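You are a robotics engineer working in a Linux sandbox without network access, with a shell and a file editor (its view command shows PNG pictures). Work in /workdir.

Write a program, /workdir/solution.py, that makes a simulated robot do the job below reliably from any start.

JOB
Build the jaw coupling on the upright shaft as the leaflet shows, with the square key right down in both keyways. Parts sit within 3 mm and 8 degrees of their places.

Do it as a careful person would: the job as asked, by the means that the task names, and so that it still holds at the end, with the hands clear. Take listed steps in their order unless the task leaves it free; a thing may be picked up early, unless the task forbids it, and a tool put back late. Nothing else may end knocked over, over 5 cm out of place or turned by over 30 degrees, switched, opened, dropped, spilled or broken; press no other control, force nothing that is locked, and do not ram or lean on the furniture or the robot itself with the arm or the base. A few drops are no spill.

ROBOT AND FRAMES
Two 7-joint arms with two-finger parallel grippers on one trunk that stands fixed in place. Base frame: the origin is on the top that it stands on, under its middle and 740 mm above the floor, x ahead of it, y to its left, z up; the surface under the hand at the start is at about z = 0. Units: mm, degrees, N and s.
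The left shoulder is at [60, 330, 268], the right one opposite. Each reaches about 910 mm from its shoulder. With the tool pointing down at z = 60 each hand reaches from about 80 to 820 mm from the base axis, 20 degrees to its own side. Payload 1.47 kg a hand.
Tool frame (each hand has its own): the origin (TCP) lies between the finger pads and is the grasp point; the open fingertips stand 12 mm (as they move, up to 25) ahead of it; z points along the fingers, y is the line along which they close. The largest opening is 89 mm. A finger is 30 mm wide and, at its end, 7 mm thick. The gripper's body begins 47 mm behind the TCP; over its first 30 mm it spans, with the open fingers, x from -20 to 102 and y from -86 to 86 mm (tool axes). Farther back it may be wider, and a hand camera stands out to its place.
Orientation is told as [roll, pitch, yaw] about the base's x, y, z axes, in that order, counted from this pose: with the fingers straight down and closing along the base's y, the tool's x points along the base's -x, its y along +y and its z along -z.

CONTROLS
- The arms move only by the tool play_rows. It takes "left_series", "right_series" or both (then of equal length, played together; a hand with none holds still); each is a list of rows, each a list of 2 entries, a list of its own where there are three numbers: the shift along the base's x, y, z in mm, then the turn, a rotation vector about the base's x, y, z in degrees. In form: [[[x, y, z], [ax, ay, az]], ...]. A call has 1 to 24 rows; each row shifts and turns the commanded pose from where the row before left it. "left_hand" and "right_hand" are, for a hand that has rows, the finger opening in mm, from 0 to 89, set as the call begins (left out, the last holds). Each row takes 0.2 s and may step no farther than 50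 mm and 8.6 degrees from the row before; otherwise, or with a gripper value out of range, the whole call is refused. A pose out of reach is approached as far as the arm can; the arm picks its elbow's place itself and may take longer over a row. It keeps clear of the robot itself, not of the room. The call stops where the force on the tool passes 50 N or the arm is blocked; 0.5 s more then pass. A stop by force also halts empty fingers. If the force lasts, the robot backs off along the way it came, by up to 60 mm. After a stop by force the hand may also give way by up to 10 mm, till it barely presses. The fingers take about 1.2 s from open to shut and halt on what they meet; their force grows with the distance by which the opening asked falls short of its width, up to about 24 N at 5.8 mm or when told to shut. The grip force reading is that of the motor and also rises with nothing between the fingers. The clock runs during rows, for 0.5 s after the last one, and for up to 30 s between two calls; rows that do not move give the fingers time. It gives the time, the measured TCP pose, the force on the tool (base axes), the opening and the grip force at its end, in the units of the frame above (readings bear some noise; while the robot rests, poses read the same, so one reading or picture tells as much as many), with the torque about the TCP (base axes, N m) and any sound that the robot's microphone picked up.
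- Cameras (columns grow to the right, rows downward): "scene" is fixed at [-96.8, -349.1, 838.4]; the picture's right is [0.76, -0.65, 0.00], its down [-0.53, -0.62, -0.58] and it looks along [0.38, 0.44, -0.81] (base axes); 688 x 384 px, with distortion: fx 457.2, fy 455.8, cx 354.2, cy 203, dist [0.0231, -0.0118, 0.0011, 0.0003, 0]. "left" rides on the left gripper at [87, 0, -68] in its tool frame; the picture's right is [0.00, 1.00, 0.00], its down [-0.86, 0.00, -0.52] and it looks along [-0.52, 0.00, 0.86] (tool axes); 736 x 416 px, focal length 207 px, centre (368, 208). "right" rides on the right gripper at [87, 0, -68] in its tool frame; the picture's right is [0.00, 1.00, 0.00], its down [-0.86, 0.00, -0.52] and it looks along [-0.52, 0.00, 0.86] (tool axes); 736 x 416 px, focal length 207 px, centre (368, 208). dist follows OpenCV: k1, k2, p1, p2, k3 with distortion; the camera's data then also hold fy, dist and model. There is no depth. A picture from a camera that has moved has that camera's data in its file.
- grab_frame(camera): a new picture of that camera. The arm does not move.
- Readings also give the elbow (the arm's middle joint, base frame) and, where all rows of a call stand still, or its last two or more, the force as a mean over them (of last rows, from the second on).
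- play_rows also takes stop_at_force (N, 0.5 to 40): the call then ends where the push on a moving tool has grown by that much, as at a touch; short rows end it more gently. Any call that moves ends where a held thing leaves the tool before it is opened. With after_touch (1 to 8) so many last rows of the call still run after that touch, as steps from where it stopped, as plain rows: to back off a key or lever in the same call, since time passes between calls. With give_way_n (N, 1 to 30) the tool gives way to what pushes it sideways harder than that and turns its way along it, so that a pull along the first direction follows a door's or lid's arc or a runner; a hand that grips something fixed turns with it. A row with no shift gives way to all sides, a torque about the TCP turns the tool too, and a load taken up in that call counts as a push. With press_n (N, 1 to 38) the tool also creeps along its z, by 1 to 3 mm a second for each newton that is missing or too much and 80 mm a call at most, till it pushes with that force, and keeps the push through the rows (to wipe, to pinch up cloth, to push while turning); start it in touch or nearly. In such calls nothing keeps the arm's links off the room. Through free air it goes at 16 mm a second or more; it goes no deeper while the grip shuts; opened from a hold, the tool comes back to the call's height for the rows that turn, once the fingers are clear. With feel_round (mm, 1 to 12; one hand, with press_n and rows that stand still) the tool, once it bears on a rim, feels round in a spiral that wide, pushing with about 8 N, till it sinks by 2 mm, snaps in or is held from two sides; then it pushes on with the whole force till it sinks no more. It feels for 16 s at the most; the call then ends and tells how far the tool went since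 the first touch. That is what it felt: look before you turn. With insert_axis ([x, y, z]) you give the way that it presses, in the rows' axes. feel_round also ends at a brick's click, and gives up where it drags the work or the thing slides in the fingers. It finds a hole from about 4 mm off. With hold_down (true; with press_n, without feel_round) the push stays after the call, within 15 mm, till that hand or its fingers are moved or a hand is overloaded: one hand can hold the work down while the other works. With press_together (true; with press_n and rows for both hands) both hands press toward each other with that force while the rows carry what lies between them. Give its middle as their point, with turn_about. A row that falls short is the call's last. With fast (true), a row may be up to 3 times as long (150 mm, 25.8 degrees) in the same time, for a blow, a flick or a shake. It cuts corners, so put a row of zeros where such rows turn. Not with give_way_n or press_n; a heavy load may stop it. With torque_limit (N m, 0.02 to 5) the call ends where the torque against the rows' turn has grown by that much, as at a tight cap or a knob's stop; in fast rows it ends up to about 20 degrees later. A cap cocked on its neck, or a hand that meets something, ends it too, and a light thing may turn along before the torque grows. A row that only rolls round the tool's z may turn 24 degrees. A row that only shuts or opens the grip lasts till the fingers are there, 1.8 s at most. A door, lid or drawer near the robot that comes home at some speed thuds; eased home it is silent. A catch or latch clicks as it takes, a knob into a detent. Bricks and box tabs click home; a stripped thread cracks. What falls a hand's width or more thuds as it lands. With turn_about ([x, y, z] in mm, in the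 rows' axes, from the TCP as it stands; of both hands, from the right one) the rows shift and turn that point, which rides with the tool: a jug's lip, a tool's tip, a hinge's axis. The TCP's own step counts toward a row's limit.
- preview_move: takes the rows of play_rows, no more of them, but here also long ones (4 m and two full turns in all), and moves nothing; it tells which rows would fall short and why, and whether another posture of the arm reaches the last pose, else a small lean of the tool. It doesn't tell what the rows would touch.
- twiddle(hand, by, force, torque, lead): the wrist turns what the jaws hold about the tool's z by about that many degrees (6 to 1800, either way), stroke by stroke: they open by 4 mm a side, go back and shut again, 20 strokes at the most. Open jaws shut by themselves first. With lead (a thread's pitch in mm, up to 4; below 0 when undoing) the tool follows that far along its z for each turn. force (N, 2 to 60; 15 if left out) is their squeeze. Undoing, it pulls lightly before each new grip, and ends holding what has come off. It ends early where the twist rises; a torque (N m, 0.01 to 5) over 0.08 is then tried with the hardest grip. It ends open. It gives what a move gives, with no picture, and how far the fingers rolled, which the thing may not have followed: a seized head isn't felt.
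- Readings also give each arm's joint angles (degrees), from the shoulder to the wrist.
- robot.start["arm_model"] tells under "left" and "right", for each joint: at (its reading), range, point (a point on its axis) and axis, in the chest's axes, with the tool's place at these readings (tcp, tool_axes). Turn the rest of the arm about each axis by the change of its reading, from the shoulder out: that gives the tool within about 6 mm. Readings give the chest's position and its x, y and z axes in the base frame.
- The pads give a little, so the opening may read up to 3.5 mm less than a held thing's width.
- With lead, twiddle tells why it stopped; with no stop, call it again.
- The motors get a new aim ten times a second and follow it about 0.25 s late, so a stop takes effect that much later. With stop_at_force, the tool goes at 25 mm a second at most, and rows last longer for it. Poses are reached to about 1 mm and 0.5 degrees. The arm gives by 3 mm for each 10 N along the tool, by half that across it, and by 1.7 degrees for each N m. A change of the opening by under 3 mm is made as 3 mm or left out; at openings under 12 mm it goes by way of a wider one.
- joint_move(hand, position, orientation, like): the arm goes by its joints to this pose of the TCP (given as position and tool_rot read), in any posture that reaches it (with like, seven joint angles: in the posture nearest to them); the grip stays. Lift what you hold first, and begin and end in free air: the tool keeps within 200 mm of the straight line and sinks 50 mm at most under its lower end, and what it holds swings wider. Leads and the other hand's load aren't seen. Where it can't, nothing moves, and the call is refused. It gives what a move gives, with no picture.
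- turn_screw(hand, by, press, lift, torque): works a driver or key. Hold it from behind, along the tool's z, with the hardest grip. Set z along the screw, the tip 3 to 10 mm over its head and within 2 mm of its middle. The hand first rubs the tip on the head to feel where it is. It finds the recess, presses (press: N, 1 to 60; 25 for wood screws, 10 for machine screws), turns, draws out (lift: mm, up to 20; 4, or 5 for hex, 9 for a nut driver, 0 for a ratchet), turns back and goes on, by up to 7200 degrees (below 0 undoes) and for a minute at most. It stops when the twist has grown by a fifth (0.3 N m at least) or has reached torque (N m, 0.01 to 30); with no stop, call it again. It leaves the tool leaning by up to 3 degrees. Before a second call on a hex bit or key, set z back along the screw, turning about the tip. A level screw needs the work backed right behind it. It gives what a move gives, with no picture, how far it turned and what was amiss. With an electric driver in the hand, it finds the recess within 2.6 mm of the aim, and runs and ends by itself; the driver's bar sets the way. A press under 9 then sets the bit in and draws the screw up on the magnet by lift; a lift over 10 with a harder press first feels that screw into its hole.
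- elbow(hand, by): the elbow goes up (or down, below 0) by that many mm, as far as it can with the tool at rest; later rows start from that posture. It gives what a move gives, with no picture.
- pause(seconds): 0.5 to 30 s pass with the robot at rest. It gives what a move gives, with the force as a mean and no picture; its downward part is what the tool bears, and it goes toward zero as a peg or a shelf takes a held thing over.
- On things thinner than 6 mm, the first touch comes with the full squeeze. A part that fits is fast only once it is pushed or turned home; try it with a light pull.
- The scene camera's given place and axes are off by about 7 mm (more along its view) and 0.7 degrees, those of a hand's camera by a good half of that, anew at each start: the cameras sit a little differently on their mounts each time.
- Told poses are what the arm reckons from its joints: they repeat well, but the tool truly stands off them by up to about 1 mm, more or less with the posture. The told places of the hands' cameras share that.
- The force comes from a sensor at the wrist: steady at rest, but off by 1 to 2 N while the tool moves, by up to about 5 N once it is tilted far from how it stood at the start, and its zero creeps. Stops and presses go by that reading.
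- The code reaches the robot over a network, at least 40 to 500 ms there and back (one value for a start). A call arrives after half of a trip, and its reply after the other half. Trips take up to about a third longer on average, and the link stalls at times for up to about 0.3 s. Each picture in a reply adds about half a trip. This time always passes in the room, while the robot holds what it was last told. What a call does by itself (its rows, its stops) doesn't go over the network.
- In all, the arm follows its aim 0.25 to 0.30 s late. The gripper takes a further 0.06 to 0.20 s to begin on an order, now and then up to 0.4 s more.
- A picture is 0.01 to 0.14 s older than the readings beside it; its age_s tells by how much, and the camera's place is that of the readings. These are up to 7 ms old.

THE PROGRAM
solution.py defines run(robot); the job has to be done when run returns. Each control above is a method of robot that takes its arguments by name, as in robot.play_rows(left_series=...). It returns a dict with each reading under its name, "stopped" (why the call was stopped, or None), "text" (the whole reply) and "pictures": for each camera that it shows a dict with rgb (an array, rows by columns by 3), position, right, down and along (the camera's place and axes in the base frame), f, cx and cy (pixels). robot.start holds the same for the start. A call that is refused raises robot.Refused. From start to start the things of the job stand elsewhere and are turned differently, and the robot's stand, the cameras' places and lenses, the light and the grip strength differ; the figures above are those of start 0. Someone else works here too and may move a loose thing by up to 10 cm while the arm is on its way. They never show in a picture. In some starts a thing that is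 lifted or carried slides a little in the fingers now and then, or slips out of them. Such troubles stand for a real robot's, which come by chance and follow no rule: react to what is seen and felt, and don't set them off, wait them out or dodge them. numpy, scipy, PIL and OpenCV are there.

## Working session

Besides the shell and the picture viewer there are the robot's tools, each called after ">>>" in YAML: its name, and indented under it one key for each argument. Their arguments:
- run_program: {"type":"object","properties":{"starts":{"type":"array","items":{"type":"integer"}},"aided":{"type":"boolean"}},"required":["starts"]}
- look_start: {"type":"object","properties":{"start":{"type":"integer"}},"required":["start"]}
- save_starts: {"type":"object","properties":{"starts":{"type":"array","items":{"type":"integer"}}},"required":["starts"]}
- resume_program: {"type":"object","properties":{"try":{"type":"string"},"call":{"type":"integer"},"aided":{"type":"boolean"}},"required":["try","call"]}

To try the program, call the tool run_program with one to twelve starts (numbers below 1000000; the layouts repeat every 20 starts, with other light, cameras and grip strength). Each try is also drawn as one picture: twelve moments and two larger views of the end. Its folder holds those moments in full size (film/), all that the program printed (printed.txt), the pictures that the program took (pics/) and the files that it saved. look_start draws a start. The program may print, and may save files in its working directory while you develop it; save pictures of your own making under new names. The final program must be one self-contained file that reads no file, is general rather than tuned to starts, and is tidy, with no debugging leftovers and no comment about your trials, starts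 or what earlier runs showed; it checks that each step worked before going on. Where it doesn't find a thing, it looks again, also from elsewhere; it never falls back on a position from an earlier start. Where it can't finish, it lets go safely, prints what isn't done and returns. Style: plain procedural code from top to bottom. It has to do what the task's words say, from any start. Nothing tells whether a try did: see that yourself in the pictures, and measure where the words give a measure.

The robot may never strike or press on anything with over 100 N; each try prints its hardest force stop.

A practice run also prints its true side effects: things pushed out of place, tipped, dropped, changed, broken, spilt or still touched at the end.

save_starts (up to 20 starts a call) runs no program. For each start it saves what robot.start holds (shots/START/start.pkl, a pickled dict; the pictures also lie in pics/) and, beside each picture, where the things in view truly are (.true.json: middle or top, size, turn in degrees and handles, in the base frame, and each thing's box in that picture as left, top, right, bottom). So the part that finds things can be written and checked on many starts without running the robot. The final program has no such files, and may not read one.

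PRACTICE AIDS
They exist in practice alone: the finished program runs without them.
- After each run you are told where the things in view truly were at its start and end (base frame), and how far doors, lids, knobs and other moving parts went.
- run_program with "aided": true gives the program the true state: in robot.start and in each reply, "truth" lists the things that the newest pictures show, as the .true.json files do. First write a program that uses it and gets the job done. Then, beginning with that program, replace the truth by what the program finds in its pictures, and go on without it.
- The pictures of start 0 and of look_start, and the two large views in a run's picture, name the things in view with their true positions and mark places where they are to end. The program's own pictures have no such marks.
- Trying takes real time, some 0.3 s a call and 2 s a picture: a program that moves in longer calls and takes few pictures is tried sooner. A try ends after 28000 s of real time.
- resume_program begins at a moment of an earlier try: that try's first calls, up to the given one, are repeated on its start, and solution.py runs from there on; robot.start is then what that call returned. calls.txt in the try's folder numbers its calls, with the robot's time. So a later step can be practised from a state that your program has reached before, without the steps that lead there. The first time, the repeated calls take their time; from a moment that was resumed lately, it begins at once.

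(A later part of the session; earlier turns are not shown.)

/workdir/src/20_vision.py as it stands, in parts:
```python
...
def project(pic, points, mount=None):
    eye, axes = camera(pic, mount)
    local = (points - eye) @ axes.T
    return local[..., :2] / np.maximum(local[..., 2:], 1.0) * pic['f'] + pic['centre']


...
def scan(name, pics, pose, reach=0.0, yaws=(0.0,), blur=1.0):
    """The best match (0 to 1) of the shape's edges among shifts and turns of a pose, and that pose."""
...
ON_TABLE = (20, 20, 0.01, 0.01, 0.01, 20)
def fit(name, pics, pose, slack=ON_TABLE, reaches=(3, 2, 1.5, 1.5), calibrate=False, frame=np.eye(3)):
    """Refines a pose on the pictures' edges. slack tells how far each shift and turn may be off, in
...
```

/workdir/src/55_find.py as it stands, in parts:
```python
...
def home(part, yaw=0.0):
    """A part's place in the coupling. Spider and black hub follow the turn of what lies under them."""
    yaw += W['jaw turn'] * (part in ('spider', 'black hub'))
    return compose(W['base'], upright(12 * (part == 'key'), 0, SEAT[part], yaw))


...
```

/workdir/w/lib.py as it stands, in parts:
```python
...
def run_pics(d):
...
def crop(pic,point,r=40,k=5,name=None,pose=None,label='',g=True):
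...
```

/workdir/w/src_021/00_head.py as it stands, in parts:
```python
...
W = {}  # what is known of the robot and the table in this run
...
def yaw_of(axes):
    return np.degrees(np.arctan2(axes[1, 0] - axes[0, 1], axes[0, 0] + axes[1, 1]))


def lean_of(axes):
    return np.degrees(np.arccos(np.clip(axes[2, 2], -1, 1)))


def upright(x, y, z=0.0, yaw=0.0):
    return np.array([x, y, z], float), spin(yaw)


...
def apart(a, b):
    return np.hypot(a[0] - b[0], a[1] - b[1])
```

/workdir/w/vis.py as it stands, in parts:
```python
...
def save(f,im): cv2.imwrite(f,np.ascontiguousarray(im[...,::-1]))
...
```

```bash
cd /workdir && cat w/lib.py; for d in runs/03[01]_start*; do echo "== $d $(wc -l < $d/calls.txt) $(ls $d/pics/*.png | wc -l)"; awk 'NF>4' $d/calls.txt | cut -c1-200; done; cat runs/031_start313/pics/335_right.json; ls runs/031_start313/pics | tr '\n' ' '
```

```text
import sys,glob,pickle,time,json,os; sys.path.insert(0,'/workdir/w')
import vis
from vis import grid as mosaic, save, gam
for f in sorted(glob.glob('/workdir/src/[0-8]*.py')): exec(open(f).read())
np.set_printoptions(precision=2,suppress=True,linewidth=200,legacy='1.25')
for h in HANDS: W[h]=dict(mount=np.zeros(6),shoulder=np.array([60,330 if h=='left' else -330,268.]))
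CAM=np.array([[0,1,0],[-0.8572,0,-0.515],[-0.515,0,0.8572]])
def run_pics(d):
    out=[]
    meta=pickle.load(open(d+'/meta.pkl','rb')) if os.path.exists(d+'/meta.pkl') else None
    for f in sorted(glob.glob(d+'/pics/*.png')):
        if 'scene' in f: continue
        c=vis.load(f);h=f.split('_')[-1][:-4]
        A=np.array([c['right'],c['down'],c['along']]).T@CAM
        p=prepare(c,h,(c['position']-A@[87,0,-68],A),89);p['file']=os.path.basename(f)
        if meta:
            for m in meta['pics']:
                if np.abs(m['position']-p['position']).max()<0.06 and m['hand']==h and abs(m['sum']-p['rgb'].sum(dtype=float))<1: p.update(tool=m['tool'],width=m['width'],tag=m.get('tag'))
        out.append(p)
    if meta:
        for h in HANDS: W[h]['mount']=meta['mount'][h]
        W['base']=meta['base']
    return out
def overlay(pic,name,pose,r=70,k=4,dots=True):
    pts,uv,_=visible_edges(pic,name,pose)
    u,v=np.round(project(pic,pose[0]+pose[1]@SHAPES[name]['points'].mean(0))).astype(int)
    im=gam(cv2.warpAffine(pic['rgb'].astype(np.uint8),np.array([[k,0,k*(r-u)],[0,k,k*(r-v)]],float),(2*r*k,2*r*k),flags=cv2.INTER_CUBIC))
    if dots:
      for a,b in (uv-[u-r,v-r])*k: cv2.circle(im,(int(a*16),int(b*16)),12,(255,255,0),-1,cv2.LINE_AA,4)
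    return im

def load_run(d):
    """pictures with the meta data of the run (held, seen, call)"""
    meta=pickle.load(open(d+'/meta.pkl','rb'));P=run_pics(d);out=[]
    for p in P:
        for m in meta['pics']:
            if m['hand']==p['hand'] and np.abs(m['position']-p['position']).max()<0.06 and abs(m['sum']-p['rgb'].sum(dtype=float))<1:
                p.update(held=m.get('held'),seen=m.get('seen'),call=m['call']);out.append(p);break
    return out
def crop(pic,point,r=40,k=5,name=None,pose=None,label='',g=True):
    u,v=np.round(project(pic,np.array(point,float))).astype(int)
    im=cv2.warpAffine(pic['rgb'].astype(np.uint8),np.array([[k,0,k*(r-u)],[0,k,k*(r-v)]],float),(2*r*k,2*r*k),flags=cv2.INTER_CUBIC)
    im=(255*(im/255.)**0.55).astype(np.uint8) if g else im
    if name:
        for a,b in (visible_edges(pic,name,pose)[1]-[u-r,v-r])*k: cv2.circle(im,(int(a*16),int(b*16)),12,(255,255,0),-1,cv2.LINE_AA,4)
    cv2.putText(im,f"{pic.get('call')} {label}",(5,20),0,.6,(255,255,0),2)
    return im
== runs/030_start300 254 53
== runs/030_start301 335 63
== runs/030_start302 246 53
== runs/030_start303 496 90
== runs/030_start304 281 62
== runs/030_start305 254 53
== runs/030_start306 266 58
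== runs/030_start307 524 96
== runs/030_start308 248 53
== runs/030_start309 278 59
== runs/031_start310 250 53
== runs/031_start311 306 58
== runs/031_start312 247 53
== runs/031_start313 297 68
== runs/031_start314 343 77
== runs/031_start315 279 58
== runs/031_start316 273 59
== runs/031_start317 331 66
== runs/031_start318 297 62
== runs/031_start319 252 55
{"position": [379.3, 49.1, 267.4], "right": [0.766, -0.6429, 0.0005], "down": [-0.5524, -0.6576, 0.5123], "along": [-0.329, -0.3927, -0.8588], "f": 206.9, "cx": 368.0, "cy": 208.0, "age_s": 0.034}000_left.json 000_left.png 000_right.json 000_right.png 000_scene.json 000_scene.png 008_left.json 008_left.png 012_left.json 012_left.png 015_left.json 015_left.png 022_right.json 022_right.png 025_right.json 025_right.png 029_right.json 029_right.png 034_right.json 034_right.png 039_right.json 039_right.png 043_right.json 043_right.png 046_right.json 046_right.png 050_right.json 050_right.png 053_right.json 053_right.png 060_right.json 060_right.png 064_right.json 064_right.png 069_right.json 069_right.png 073_right.json 073_right.png 077_right.json 077_right.png 084_right.json 084_right.png 099_right.json 099_right.png 103_right.json 103_right.png 107_right.json 107_right.png 110_right.json 110_right.png 116_right.json 116_right.png 120_right.json 120_right.png 123_right.json 123_right.png 129_right.json 129_right.png 142_right.json 142_right.png 145_right.json 145_right.png 148_right.json 148_right.png 152_right.json 152_right.png 155_right.json 155_right.png 158_right.json 158_right.png 164_left.json 164_left.png 167_left.json 167_left.png 171_left.json 171_left.png 176_right.json 176_right.png 180_right.json 180_right.png 183_right.json 183_right.png 188_right.json 188_right.png 191_right.json 191_right.png 197_right.json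 197_right.png 201_right.json 201_right.png 226_right.json 226_right.png 229_right.json 229_right.png 234_right.json 234_right.png 237_right.json 237_right.png 242_right.json 242_right.png 246_right.json 246_right.png 249_right.json 249_right.png 252_right.json 252_right.png 256_right.json 256_right.png 261_right.json 261_right.png 264_right.json 264_right.png 267_right.json 267_right.png 274_right.json 274_right.png 292_right.json 292_right.png 296_right.json 296_right.png 300_right.json 300_right.png 303_right.json 303_right.png 308_right.json 308_right.png 311_right.json 311_right.png 315_right.json 315_right.png 321_right.json 321_right.png 332_right.json 332_right.png 335_right.json 335_right.png 
```

```bash
cd /workdir && cat > w/fin.py <<'E'
exec(open('w/lib.py').read())
SH={0:(335,100),1:(285,-250),2:(335,-100),3:(285,-50),4:(335,0),5:(285,-250),6:(335,-100),7:(235,-200),8:(335,0),9:(335,0),10:(285,50),11:(335,100),12:(335,-100),13:(335,0),14:(335,-100),15:(335,-250),16:(335,0),17:(335,0),18:(285,-50),19:(335,0)}
keys=[];ends=[]
for d in sorted(glob.glob('runs/'+sys.argv[1]+'_start*')):
    n=int(d.split('start')[1]);s=np.array(SH[n%20],float);P=run_pics(d)
    for p in P:p['call']=p['file'][:3]
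    top=[p for p in P if apart(p['position'],s)<4 and p['axes'][2,2]<-.8 and int(p['call'])>60]
    print(n,[(p['call'],round(p['position'][2])) for p in top])
    # last top view before the spider shows
    def red(p):
        u,v=project(p,np.r_[s,110]).astype(int);a=p['rgb'][v-40:v+40,u-40:u+40].astype(float)
        return ((a[...,0]>1.8*a[...,1])&(a[...,0]>1.8*a[...,2])&(a[...,0]>40)).mean()
    k=[p for p in top if red(p)<0.03 and p['position'][2]<255][-1]
    k=P[[q['file'] for q in P].index(k['file'])+1]
    keys.append(crop(k,np.r_[s,97],38,4,label=str(n)))
    ends.append(crop(P[-1],np.r_[s,105],50,3,label=str(n)))
save('w/keys.png',mosaic(keys,5));save('w/ends.png',mosaic(ends,5))
E
python3 w/fin.py '03[01]'
```

```text
300 [('101', 202), ('147', 240), ('194', 239), ('243', 240), ('284', 266)]
301 [('146', 202), ('234', 240), ('281', 240), ('329', 241), ('369', 267)]
302 [('097', 201), ('143', 240), ('186', 240), ('233', 240), ('276', 267)]
303 [('133', 202), ('249', 240), ('355', 240), ('402', 241), ('543', 267)]
304 [('096', 200), ('182', 240), ('227', 240), ('277', 241), ('316', 266)]
305 [('099', 202), ('144', 240), ('191', 240), ('242', 241), ('284', 267)]
306 [('119', 202), ('166', 240), ('212', 239), ('259', 241), ('298', 265)]
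307 [('099', 202), ('144', 240), ('190', 240), ('275', 240), ('565', 267)]
308 [('098', 200), ('141', 238), ('191', 238), ('236', 240), ('280', 266)]
309 [('102', 201), ('143', 238), ('189', 239), ('260', 240), ('312', 266)]
310 [('102', 202), ('150', 240), ('197', 239), ('242', 240), ('282', 265)]
311 [('099', 201), ('204', 240), ('254', 238), ('298', 240), ('337', 266)]
312 [('097', 201), ('140', 240), ('186', 239), ('233', 240), ('275', 266)]
313 [('099', 202), ('142', 240), ('226', 240), ('292', 241), ('332', 268)]
314 [('085', 202), ('136', 201), ('182', 240), ('226', 239), ('264', 240), ('337', 240), ('378', 267)]
315 [('143', 202), ('185', 239), ('227', 240), ('273', 240), ('311', 266)]
316 [('116', 200), ('160', 240), ('209', 239), ('254', 240), ('306', 266)]
317 [('105', 201), ('178', 239), ('287', 238), ('333', 240), ('371', 267)]
318 [('099', 201), ('161', 240), ('194', 240), ('239', 240), ('288', 240), ('330', 267)]
319 [('097', 201), ('142', 240), ('191', 239), ('243', 239), ('282', 266)]
```

View /workdir/w/keys.png

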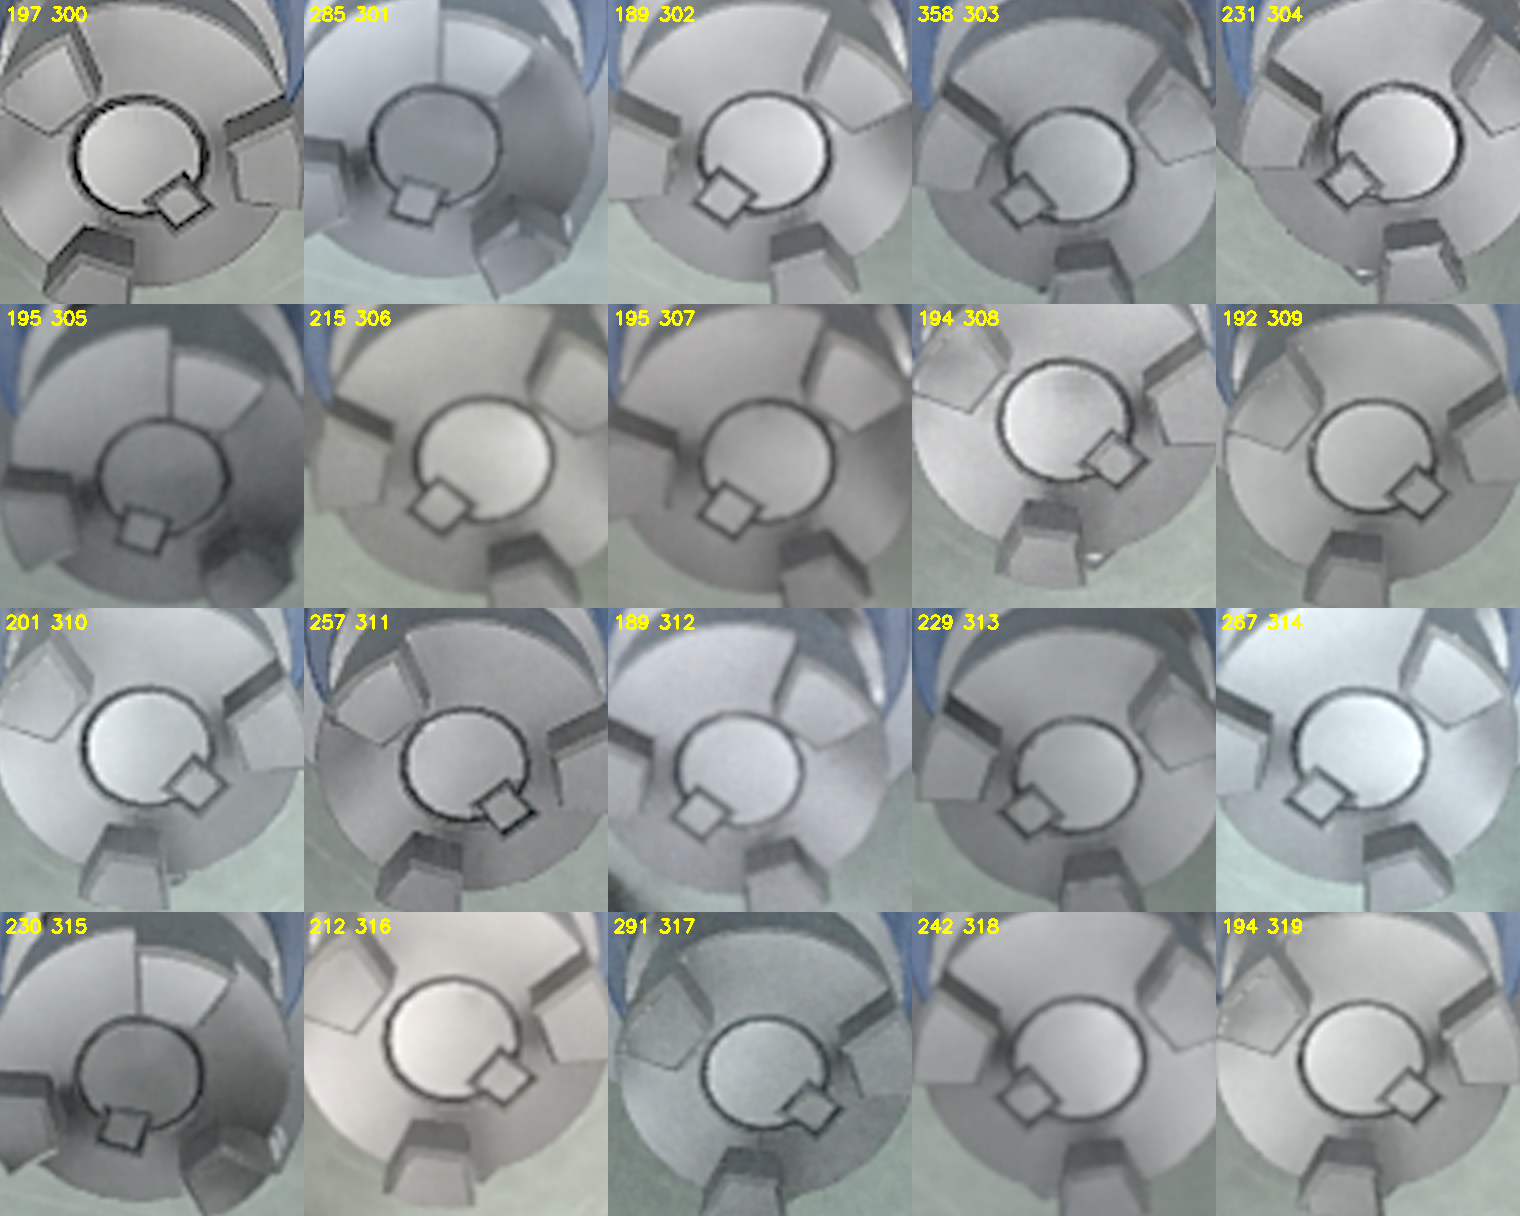

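View /workdir/w/ends.png

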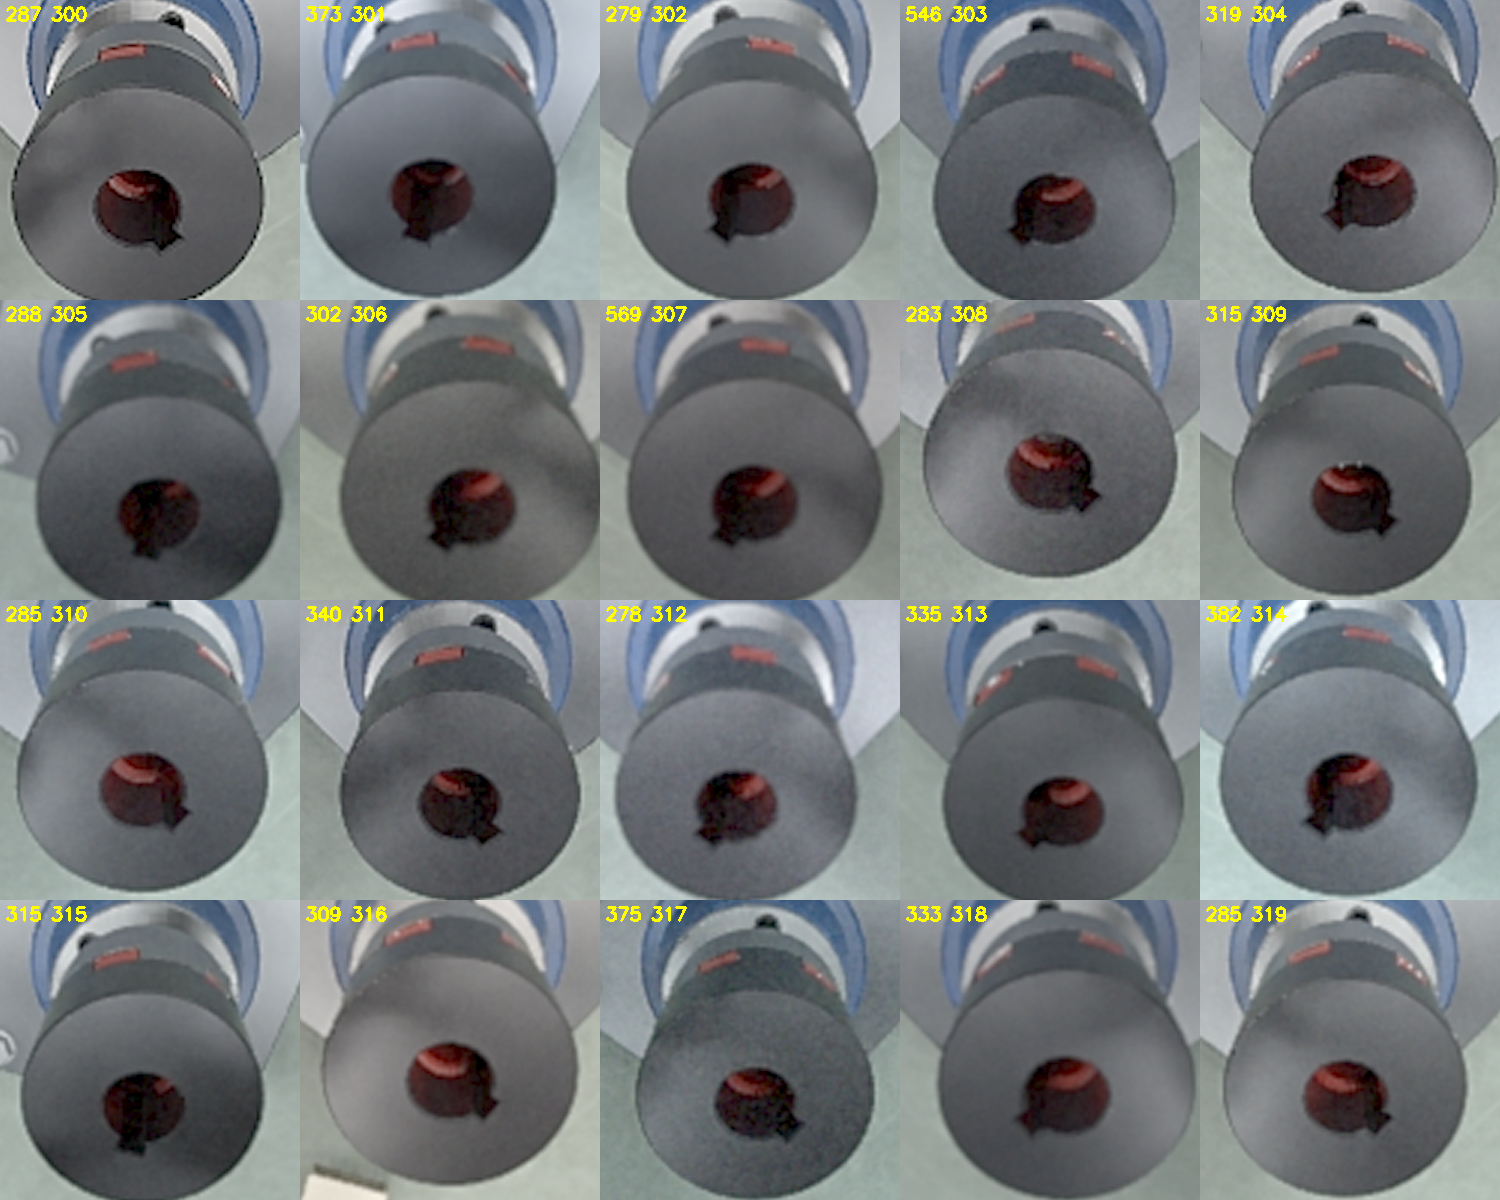

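```bash
cd /workdir && cat > w/tl.py <<'E'
exec(open('w/lib.py').read())
for n in sys.argv[1:]:
    d=glob.glob('runs/03[01]_start'+n)[0];P=run_pics(d)
    print('==',n,' '.join(f"{p['file'][:3]}{p['hand'][0]}({p['tool'][0][0]:.0f},{p['tool'][0][1]:.0f},{p['tool'][0][2]:.0f})" for p in P[14:]))
E
python3 w/tl.py 311 313 314 315 316 317 318 319
cat > w/m313.py <<'E'
exec(open('w/lib.py').read())
P=run_pics('runs/031_start313');C=[p for p in P if 30<int(p['file'][:3])<55]
W['jaw turn']=0
pose=upright(335,0,0,180)
pose=fit('round base',C,pose,(20,20,.01,.01,.01,.01),(12,10,8,6,4,3,2),True)
pose=scan('base',C,pose,0,np.arange(0,360,3.),1.5)[1];W['base']=pose=fit('base',C,pose,ON_TABLE,(4,3,2,1.5,1.5),True)
print(pose[0],yaw_of(pose[1]))
q=fit('black hub',P[-2:],home('black hub'),(5,5,5,2,2,5));print('black hub foot',q[0],'yaw',yaw_of(q[1]),'lean',lean_of(q[1]),scan('black hub',P[-2:],q)[0])
E
python3 w/m313.py
```

```text
== 311 062l(186,82,59) 065l(217,22,60) 071l(226,4,71) 074l(226,3,25) 078l(226,3,25) 085l(334,98,142) 099l(267,155,133) 102l(318,112,133) 107l(188,168,87) 111l(217,229,88) 145r(227,246,74) 148r(229,247,29) 152r(229,248,29) 170l(283,15,88) 174l(322,-40,88) 179l(331,-56,74) 183l(331,-56,29) 186l(331,-56,29) 191l(334,99,146) 204l(267,154,171) 208l(318,112,172) 213l(409,212,75) 217l(414,122,74) 223l(434,128,87) 227l(434,128,42) 254l(267,154,170) 257l(318,111,171) 260l(267,-145,61) 263l(294,-206,62) 269l(302,-226,70) 272l(302,-226,25) 275l(302,-226,25) 282l(335,99,155) 298l(267,155,172) 301l(318,111,172) 304l(380,66,88) 307l(431,24,88) 314l(447,10,82) 317l(447,10,36) 320l(447,10,37) 325l(334,99,168) 337l(267,154,199) 340l(318,112,199)
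== 313 060r(387,-41,60) 064r(456,-71,60) 069r(473,-60,71) 073r(473,-60,25) 077r(473,-60,25) 084r(335,-1,142) 099r(280,-68,134) 103r(323,-17,134) 107r(305,146,88) 110r(336,205,87) 116r(347,224,74) 120r(347,224,30) 123r(347,224,30) 129r(335,-1,147) 142r(280,-68,172) 145r(323,-17,172) 148r(434,12,58) 152r(353,49,98) 155r(309,-42,98) 158r(354,8,98) 164l(339,329,289) 167l(339,110,289) 171l(169,110,289) 176r(339,-331,290) 180r(340,-111,290) 183r(170,-111,290) 188r(307,84,75) 191r(342,142,75) 197r(353,160,87) 201r(354,160,42) 226r(279,-69,172) 229r(323,-17,171) 234r(279,-290,63) 237r(345,-278,63) 242r(364,-275,72) 246r(278,-290,63) 249r(344,-278,63) 252r(328,-295,63) 256r(395,-286,63) 261r(414,-285,72) 264r(413,-285,27) 267r(413,-284,27) 274r(335,-2,157) 292r(280,-69,173) 296r(324,-17,172) 300r(341,-209,88) 303r(402,-182,88) 308r(421,-174,82) 311r(421,-175,37) 315r(421,-175,37) 321r(334,-1,167) 332r(280,-69,199) 335r(324,-17,199)
== 314 059r(459,-152,60) 063r(461,-78,59) 068r(478,-67,71) 072r(479,-67,25) 075r(479,-67,26) 085r(268,-156,134) 088r(320,-113,134) 092r(306,-143,60) 097r(396,-94,60) 101r(410,-170,60) 105r(409,-96,60) 110r(428,-85,71) 114r(428,-85,25) 117r(428,-85,25) 123r(335,-100,142) 136r(268,-156,133) 140r(320,-113,134) 144r(361,97,88) 147r(398,152,88) 154r(411,169,75) 157r(411,169,29) 161r(410,169,29) 168r(335,-100,146) 182r(269,-156,172) 185r(321,-112,172) 189r(499,-71,75) 194r(427,-17,75) 199r(441,-4,87) 202r(441,-4,42) 226r(269,-157,172) 229r(320,-113,172) 233r(141,-93,63) 238r(195,-164,62) 243r(208,-148,72) 246r(208,-148,26) 249r(208,-148,27) 264r(269,-156,172) 267r(320,-113,172) 270r(261,-161,102) 273r(313,-117,102) 278l(340,330,289) 281l(341,109,289) 284l(170,110,290) 289r(340,-330,289) 293r(340,-110,290) 296r(170,-110,290) 300r(173,-159,63) 303r(210,-103,63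) 309r(220,-86,72) 312r(220,-86,27) 315r(220,-86,27) 320r(335,-99,156) 337r(269,-156,173) 340r(320,-113,172) 344r(246,-324,88) 348r(263,-251,88) 354r(282,-243,82) 357r(281,-243,37) 361r(281,-243,37) 367r(335,-99,168) 378r(269,-155,199) 382r(320,-113,199)
== 315 062r(215,-292,60) 067r(235,-257,60) 081l(215,-291,71) 085l(212,-292,25) 088l(212,-292,25) 108r(283,-68,60) 111r(327,-17,60) 116r(342,-2,70) 120r(343,-2,25) 123r(343,-2,25) 130r(336,-250,143) 143r(252,-275,134) 146r(315,-257,135) 150r(240,-228,88) 155r(224,-155,88) 160r(238,-140,75) 164r(238,-140,29) 167r(238,-140,29) 173r(336,-249,147) 185r(251,-274,171) 188r(316,-255,172) 192r(372,-178,75) 195r(432,-149,75) 200r(450,-140,87) 203r(449,-141,42) 227r(252,-274,172) 230r(316,-256,171) 234r(411,-447,63) 238r(475,-468,63) 244r(493,-474,72) 247r(493,-474,27) 250r(493,-474,27) 257r(336,-251,157) 273r(253,-274,172) 276r(316,-256,173) 279r(391,-238,88) 282r(456,-221,88) 288r(476,-215,82) 291r(475,-215,37) 294r(475,-215,37) 300r(336,-250,168) 311r(252,-274,199) 315r(316,-255,199)
== 316 060l(268,-85,59) 063l(299,-145,59) 069l(306,-163,70) 074l(267,-85,60) 077l(297,-146,59) 080l(283,-135,59) 084l(311,-196,60) 089l(320,-214,70) 093l(320,-214,25) 096l(320,-214,25) 102l(334,-2,142) 116l(279,65,133) 119l(322,14,133) 124l(408,254,88) 127l(473,240,88) 133l(492,235,74) 136l(492,236,29) 139l(493,236,29) 146l(336,-1,146) 160l(280,65,172) 163l(322,14,171) 167l(232,221,74) 170l(289,184,74) 176l(306,174,86) 180l(306,174,42) 209l(279,66,171) 212l(322,14,171) 215l(145,97,62) 219l(169,33,62) 224l(176,14,71) 227l(176,14,25) 230l(176,14,25) 236l(335,-2,155) 254l(279,64,172) 257l(322,13,171) 261l(301,-267,88) 269r(215,-287,88) 272r(254,-277,89) 281l(221,-288,82) 284l(214,-288,37) 287l(214,-288,37) 294l(336,-2,168) 306l(280,66,198) 309l(322,13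,199)
== 317 065l(257,240,59) 070l(248,166,60) 076l(263,153,70) 079l(263,153,25) 083l(263,153,25) 090l(335,1,143) 105l(278,66,133) 108l(320,16,133) 113l(65,125,88) 117l(136,106,88) 124l(143,87,74) 128l(143,87,29) 131l(143,87,29) 139l(64,126,87) 143l(136,107,87) 150l(141,89,74) 154l(141,88,29) 157l(141,88,29) 164l(334,-0,146) 178l(278,67,171) 181l(320,15,172) 185l(207,86,57) 188l(243,29,58) 195l(241,10,73) 198l(242,9,28) 215l(415,103,74) 218l(472,67,74) 226l(470,65,71) 229l(470,66,25) 247l(158,9,75) 251l(177,-55,74) 258l(182,-73,86) 261l(182,-73,42) 287l(278,67,170) 291l(320,15,171) 294l(361,-168,62) 298l(436,-164,62) 304l(447,-181,71) 307l(447,-181,26) 310l(447,-181,26) 315l(335,0,156) 333l(278,66,172) 336l(320,15,172) 340l(235,-110,87) 343l(309,-116,88) 348l(318,-134,82) 351l(319,-134,36) 355l(319,-134,37) 360l(335,0,167) 371l(277,67,199) 375l(321,15,199)
== 318 062r(253,37,61) 065r(284,96,60) 071r(293,114,71) 074r(293,115,25) 078r(293,115,26) 085r(284,-51,143) 099r(229,-119,134) 102r(271,-66,134) 107r(97,-92,88) 111r(122,-22,88) 117r(111,-4,74) 122r(97,-91,88) 127r(123,-21,88) 132r(110,-5,74) 136r(111,-5,29) 139r(110,-5,29) 147r(284,-50,146) 161r(229,-119,172) 164r(272,-67,172) 169r(284,-52,146) 173r(285,-51,101) 176r(284,-51,101) 181r(284,-51,146) 194r(231,-119,172) 197r(272,-67,172) 200r(362,77,75) 203r(402,131,75) 209r(415,149,87) 212r(414,148,42) 239r(230,-119,172) 242r(272,-67,172) 246r(275,-260,63) 250r(202,-207,63) 257r(217,-194,72) 260r(217,-194,27) 263r(217,-193,27) 270r(284,-51,157) 288r(230,-119,172) 292r(272,-67,173) 297r(392,-187,89) 300r(453,-160,88) 305r(472,-152,82) 308r(472,-152,37) 311r(472,-152,38) 318r(285,-51,169) 330r(230,-119,199) 333r(272,-67,199)
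== 319 060l(268,-102,60) 064l(342,-103,60) 070l(353,-120,70) 074l(353,-120,25) 077l(352,-120,25) 083l(333,2,142) 097l(277,69,133) 100l(321,17,134) 105l(243,242,88) 108l(303,213,87) 114l(320,203,74) 117l(321,202,29) 121l(321,202,29) 128l(333,2,146) 142l(278,69,171) 145l(321,17,172) 149l(385,233,75) 152l(450,213,75) 158l(469,207,87) 161l(469,207,42) 191l(278,69,171) 194l(321,18,171) 198l(313,-78,62) 201l(274,-141,62) 205l(290,-129,62) 208l(320,-189,63) 213l(329,-208,72) 217l(328,-209,26) 220l(328,-208,26) 225l(333,3,156) 243l(278,69,171) 246l(321,17,172) 250l(152,27,87) 254l(172,-37,87) 259l(177,-57,82) 262l(177,-57,37) 265l(177,-57,37) 271l(333,2,168) 282l(278,70,199) 285l(321,18,199)
[336.05  -1.01   0.  ] 179.81213640567933
black hub foot [337.    -1.4   99.72] yaw 179.74808054201438 lean 0.6950217420752222 0.6142132469249207
```

```bash
cd /workdir && python3 w/tl.py 301 303 304 305 306 307 309; sed -n 108,130p runs/031_start317/calls.txt | tr '\n' ';'
```

```text
== 301 061r(179,-373,60) 064r(217,-386,60) 086r(187,-377,75) 090r(187,-377,29) 093r(187,-377,29) 110r(351,-284,60) 113r(417,-273,60) 118r(437,-271,70) 122r(437,-270,26) 125r(437,-270,26) 131r(284,-250,142) 146r(248,-328,134) 150r(266,-256,134) 154r(134,-192,88) 158r(153,-157,88) 179r(136,-189,77) 182r(136,-189,37) 186r(136,-189,37) 201r(356,-239,87) 204r(420,-220,88) 209r(439,-214,74) 212r(439,-214,30) 216r(439,-214,29) 221r(285,-250,146) 234r(248,-328,172) 239r(266,-257,172) 243r(147,-140,75) 247r(221,-150,75) 254r(234,-135,87) 257r(235,-135,42) 281r(247,-328,172) 285r(266,-256,172) 289r(225,-438,63) 294r(282,-390,63) 299r(301,-395,72) 302r(301,-395,27) 305r(301,-395,27) 312r(285,-250,157) 329r(248,-328,173) 333r(265,-257,174) 337r(315,-528,88) 340r(367,-569,88) 346r(383,-581,83) 349r(383,-581,38) 352r(384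,-581,38) 359r(284,-249,168) 369r(247,-329,199) 373r(266,-257,199)
== 303 064r(87,-130,60) 068r(96,-65,60) 076r(98,-43,71) 080r(98,-43,26) 084r(98,-43,26) 093r(86,-130,60) 098r(95,-64,60) 106r(98,-43,71) 110r(98,-43,26) 113r(98,-43,26) 120r(285,-51,142) 133r(230,-119,134) 137r(272,-66,134) 144l(181,270,88) 147l(217,252,88) 193l(188,268,76) 197l(188,268,31) 200l(188,268,31) 212r(162,3,88) 215r(181,68,88) 222r(194,105,74) 225r(194,104,29) 229r(194,104,28) 235r(285,-51,146) 249r(230,-119,172) 252r(273,-66,172) 255r(346,108,75) 258r(382,165,75) 265r(392,181,87) 268r(393,181,41) 279r(315,52,75) 282r(352,107,75) 285r(319,16,75) 288r(359,69,74) 295l(338,330,290) 298l(338,110,289) 301l(168,110,290) 307r(339,-331,290) 310r(339,-111,290) 313r(169,-111,290) 318r(339,96,75) 321r(376,152,75) 326r(386,169,87) 329r(386,170,42) 355r(231,-119,172) 358r(272,-66,172) 362r(393,-109,63) 366r(382,-36,63) 371r(397,-22,72) 374r(397,-21,27) 377r(397,-21,27) 383r(285,-51,156) 402r(231,-119,173) 405r(273,-66,173) 409r(249,-337,88) 413r(211,-258,88) 431r(249,-336,88) 435r(210,-257,88) 452l(209,-257,82) 455l(211,-255,37) 458l(211,-255,38) 468r(162,5,88) 473r(181,69,88) 479r(185,72,82) 482r(186,72,37) 485r(186,72,37) 490r(285,-51,168) 511r(159,-11,88) 514r(179,53,88) 520r(196,58,82) 523r(196,58,37) 526r(196,58,37) 531r(285,-51,168) 543r(230,-118,199) 546r(273,-66,199)
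== 304 057r(313,38,60) 061r(292,102,61) 067r(286,121,71) 071r(286,121,26) 074r(286,121,26) 082r(336,-1,143) 096r(279,-68,133) 099r(323,-16,133) 104r(183,58,88) 107r(204,122,88) 112l(339,329,289) 115l(339,109,289) 119l(169,109,290) 125r(339,-330,289) 128r(340,-110,290) 131r(169,-110,290) 135r(157,108,87) 142l(109,136,88) 145l(173,173,87) 154r(177,193,75) 158r(178,194,30) 161r(178,194,30) 168r(335,-1,146) 182r(280,-68,172) 186r(322,-16,172) 189r(439,150,75) 192r(480,202,75) 198r(493,217,87) 202r(492,217,42) 227r(280,-68,172) 231r(323,-17,172) 236r(253,-202,63) 240r(168,-170,63) 246r(179,-153,71) 250r(179,-153,27) 253r(179,-153,27) 259r(336,-1,157) 277r(280,-68,173) 280r(323,-16,173) 284r(386,-254,88) 287r(451,-238,88) 292r(470,-233,83) 296r(470,-234,37) 299r(470,-234,37) 305r(335,-1,167) 316r(280,-67,199) 319r(323,-16,198)
== 305 060r(205,-62,60) 064r(237,-2,60) 070r(247,15,71) 073r(247,15,26) 077r(247,15,26) 084r(284,-251,143) 099r(247,-330,134) 104r(265,-257,134) 107r(350,-233,88) 110r(413,-212,88) 116r(434,-205,74) 120r(434,-205,29) 123r(433,-205,29) 130r(284,-250,146) 144r(247,-329,172) 148r(265,-257,172) 153r(402,-96,75) 156r(458,-58,75) 162r(476,-47,87) 166r(476,-47,41) 191r(247,-330,172) 195r(265,-257,172) 199r(235,-487,63) 204r(246,-397,64) 210r(264,-404,72) 213r(265,-403,26) 217r(265,-403,27) 223r(284,-251,157) 242r(247,-329,173) 246r(265,-257,173) 251r(328,-442,88) 254r(390,-467,88) 259r(409,-475,82) 262r(409,-475,37) 265r(409,-475,37) 272r(284,-251,168) 284r(247,-330,199) 288r(265,-257,199)
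== 306 060r(454,-177,60) 064r(460,-102,60) 070r(477,-93,71) 074r(454,-177,60) 078r(460,-103,60) 082r(374,-195,60) 085r(436,-168,61) 091r(454,-160,71) 094r(454,-160,26) 098r(454,-160,26) 105r(335,-101,142) 119r(268,-156,134) 122r(320,-113,134) 126r(414,137,88) 130r(454,191,88) 137r(467,207,74) 140r(467,207,29) 143r(467,207,29) 152r(336,-100,146) 166r(268,-156,172) 169r(319,-113,172) 173r(207,-7,75) 178r(281,-8,75) 184r(292,9,87) 188r(292,10,42) 212r(268,-156,171) 215r(319,-113,172) 220r(122,-73,63) 223r(137,-7,63) 228r(142,12,72) 231r(142,12,27) 235r(142,12,27) 241r(335,-100,157) 259r(268,-156,173) 262r(320,-113,173) 266r(255,-266,88) 269r(319,-245,88) 275r(338,-238,82) 278r(337,-239,37) 281r(338,-239,37) 287r(335,-100,168) 298r(268,-156,198) 302r(320,-113,198)
== 307 060r(107,-113,60) 064r(121,-47,60) 070r(126,-26,70) 073r(126,-26,26) 077r(126,-26,26) 084r(234,-200,143) 099r(287,-270,134) 103r(218,-212,134) 108r(269,28,88) 111r(302,87,88) 117r(314,103,74) 121r(314,103,29) 124r(314,103,30) 130r(234,-200,147) 144r(287,-271,172) 148r(218,-213,172) 153r(73,-122,75) 157r(145,-105,75) 162r(153,-85,87) 166r(152,-86,42) 190r(287,-270,172) 195r(218,-212,172) 199r(171,-500,63) 202r(241,-477,63) 208r(255,-490,72) 211r(255,-490,27) 214r(256,-490,27) 221r(234,-201,157) 235r(168,-499,63) 238r(240,-477,63) 244r(255,-490,72) 247r(255,-490,26) 250r(255,-490,27) 257r(234,-200,156) 275r(287,-271,173) 279r(219,-212,173) 284r(79,-204,89) 287r(85,-164,88) 356r(80,-196,86) 359r(80,-196,41) 362r(81,-196,41) 377r(155,-125,89) 380r(183,-65,88) 387r(191,-45,83) 390r(191,-45,37) 393r(191,-45,37) 403r(225,-159,88) 407r(191,-94,88) 411r(101,-148,88) 415r(191,-148,88) 420l(339,330,289) 423l(339,111,289) 426l(169,111,290) 431r(339,-330,290) 434r(339,-110,290) 438r(169,-111,290) 442r(186,-24,88) 445r(212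,39,88) 450r(228,69,73) 453r(229,68,29) 456r(229,68,28) 469r(134,28,88) 472r(147,94,88) 475r(142,-32,88) 478r(160,33,88) 484r(160,23,82) 487r(159,23,37) 490r(159,24,37) 506r(266,-400,88) 510r(310,-339,88) 516r(330,-340,82) 519r(331,-340,37) 522r(330,-340,37) 531r(266,-399,88) 535r(309,-339,89) 541r(338,-331,82) 544r(338,-331,37) 547r(338,-331,37) 553r(234,-201,168) 565r(287,-271,199) 569r(218,-212,199)
== 309 064l(394,119,60) 068l(450,82,60) 073l(467,72,69) 077l(467,71,25) 080l(467,71,26) 088l(335,1,143) 102l(281,68,133) 106l(324,17,133) 109l(171,151,87) 112l(206,93,87) 118l(217,77,74) 121l(217,77,28) 125l(217,76,29) 130l(336,1,145) 143l(281,68,171) 147l(324,17,171) 150l(406,164,74) 153l(466,134,74) 159l(485,126,87) 162l(485,126,41) 189l(281,68,171) 192l(324,17,171) 196l(411,-92,62) 199l(453,-143,62) 204l(467,-159,70) 207l(467,-159,25) 211l(467,-159,26) 221l(337,-137,63) 225l(391,-65,62) 230l(414,-100,71) 234l(414,-101,25) 237l(414,-101,25) 242l(336,-0,156) 260l(281,68,172) 263l(324,17,172) 267l(163,-89,87) 274r(251,-228,88) 278r(199,-187,88) 287l(184,-175,82) 290l(184,-173,37) 293l(184,-173,37) 300l(336,1,168) 312l(281,68,198) 315l(324,17,199)
108 208.7 s play_rows;109 210.3 s play_rows;110 210.8 s preview_move;111 213.4 s play_rows;112 215.9 s play_rows;113 216.3 s grab_frame;114 217.1 s preview_move;115 219.8 s play_rows;116 221.3 s joint_move;117 221.7 s grab_frame;118 223.8 s preview_move;119 224.4 s preview_move;120 226.2 s play_rows;121 229.8 s play_rows;122 231.4 s joint_move;123 231.8 s grab_frame;124 235.4 s play_rows;125 237.2 s play_rows;126 237.7 s grab_frame;127 240.1 s play_rows;128 241.5 s play_rows;129 242.0 s grab_frame;130 243.9 s play_rows;
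```

```bash
cd /workdir && cat > w/ev.py <<'E'
exec(open('w/lib.py').read())
L=[(303,'084',(98,-42,5)),(303,'098',(98,-42,5)),(303,'265',(393,183,10)),(303,'321',(390,175,10)),(303,'490',(285,-50,130)),(303,'514',(190,65,20)),
(307,'221',(235,-200,130)),(307,'238',(255,-490,5)),(307,'393',(191,-45,20)),(307,'445',(228,68,20)),(307,'522',(330,-340,20)),(307,'535',(335,-335,20)),
(309,'211',(467,-159,5)),(309,'225',(414,-100,5)),(314,'088',(335,-100,60)),(314,'105',(428,-85,5)),(314,'267',(335,-100,90)),(314,'303',(220,-86,5)),
(317,'131',(144,88,20)),(317,'143',(144,88,20)),(317,'188',(250,12,5)),(318,'161',(285,-50,100)),(318,'164',(285,-50,100)),(318,'194',(285,-50,100))]
ims=[];cache={}
for n,c,pt in L:
    if n not in cache: cache={n:run_pics(glob.glob(f'runs/03[01]_start{n}')[0])}
    p=[p for p in cache[n] if p['file'][:3]==c][0];p['call']=c
    ims.append(crop(p,pt,64,2,label=str(n)))
save('w/a.png',mosaic(ims,6))
E
python3 w/ev.py
```

```text
(no output)
```

View /workdir/w/a.png

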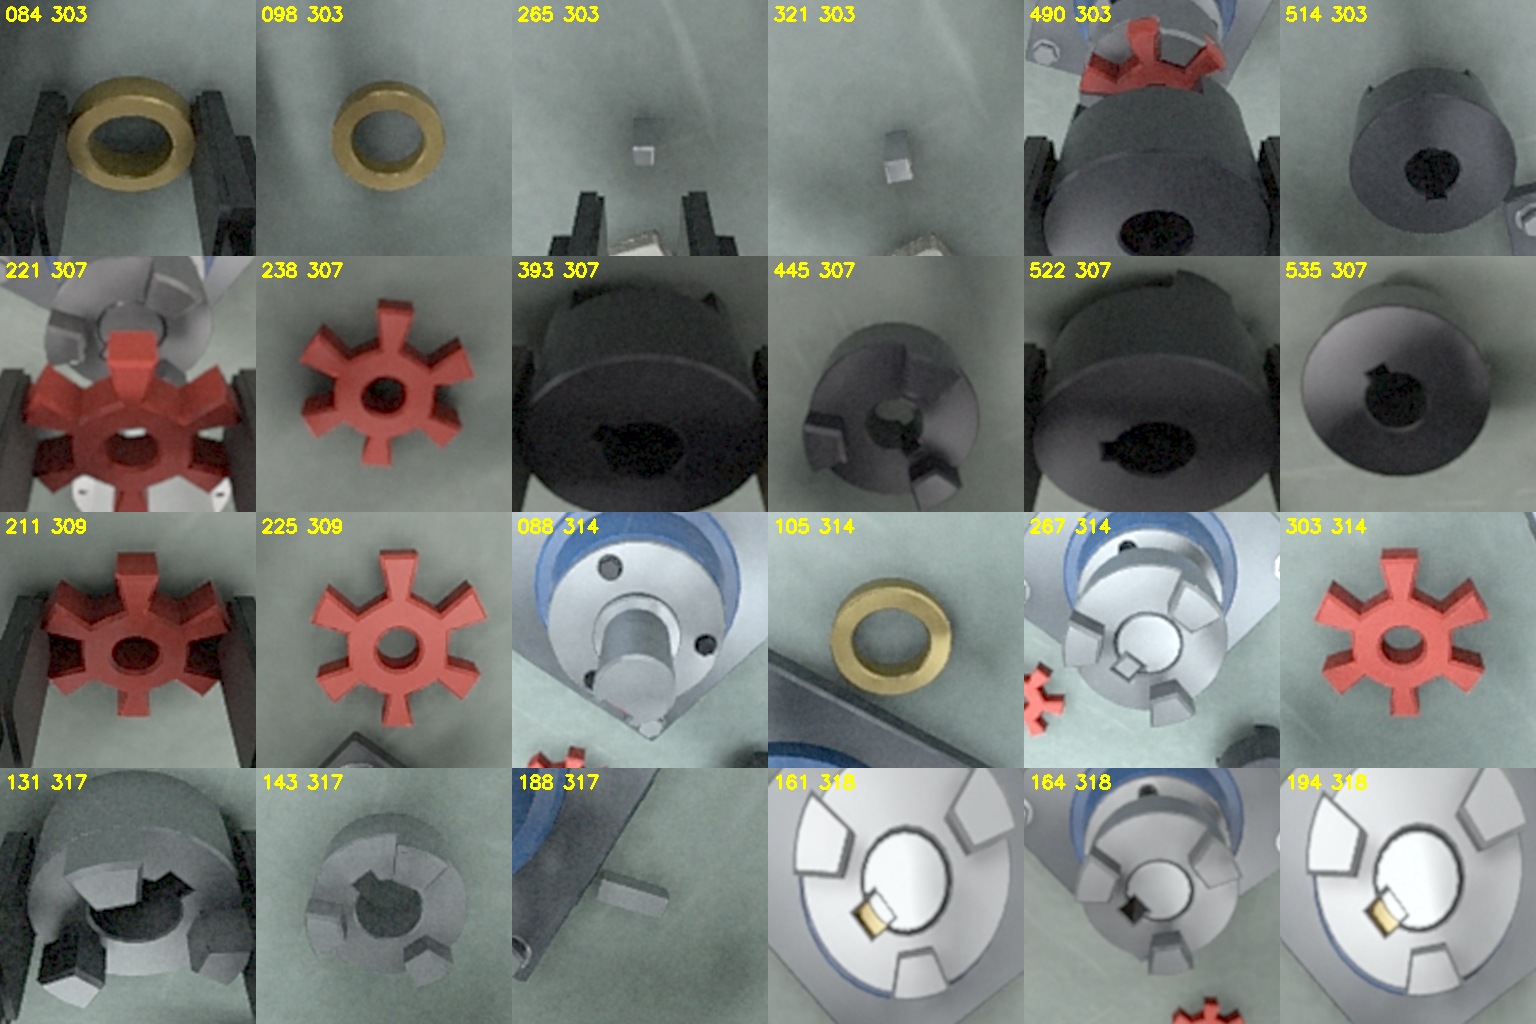

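```bash
cd /workdir && cmp solution.py runs/030_start300/solution.py && cmp solution.py runs/031_start319/solution.py && echo same; grep -nE "open\(|pickle|truth|imread|imwrite|\.save" solution.py; grep -n "print(" solution.py
```

```text
same
1394:        print('The coupling is built.')
1396:        print(f'Not done, as {reason}. Still to be built in: {", ".join(W["to do"])}.')
```

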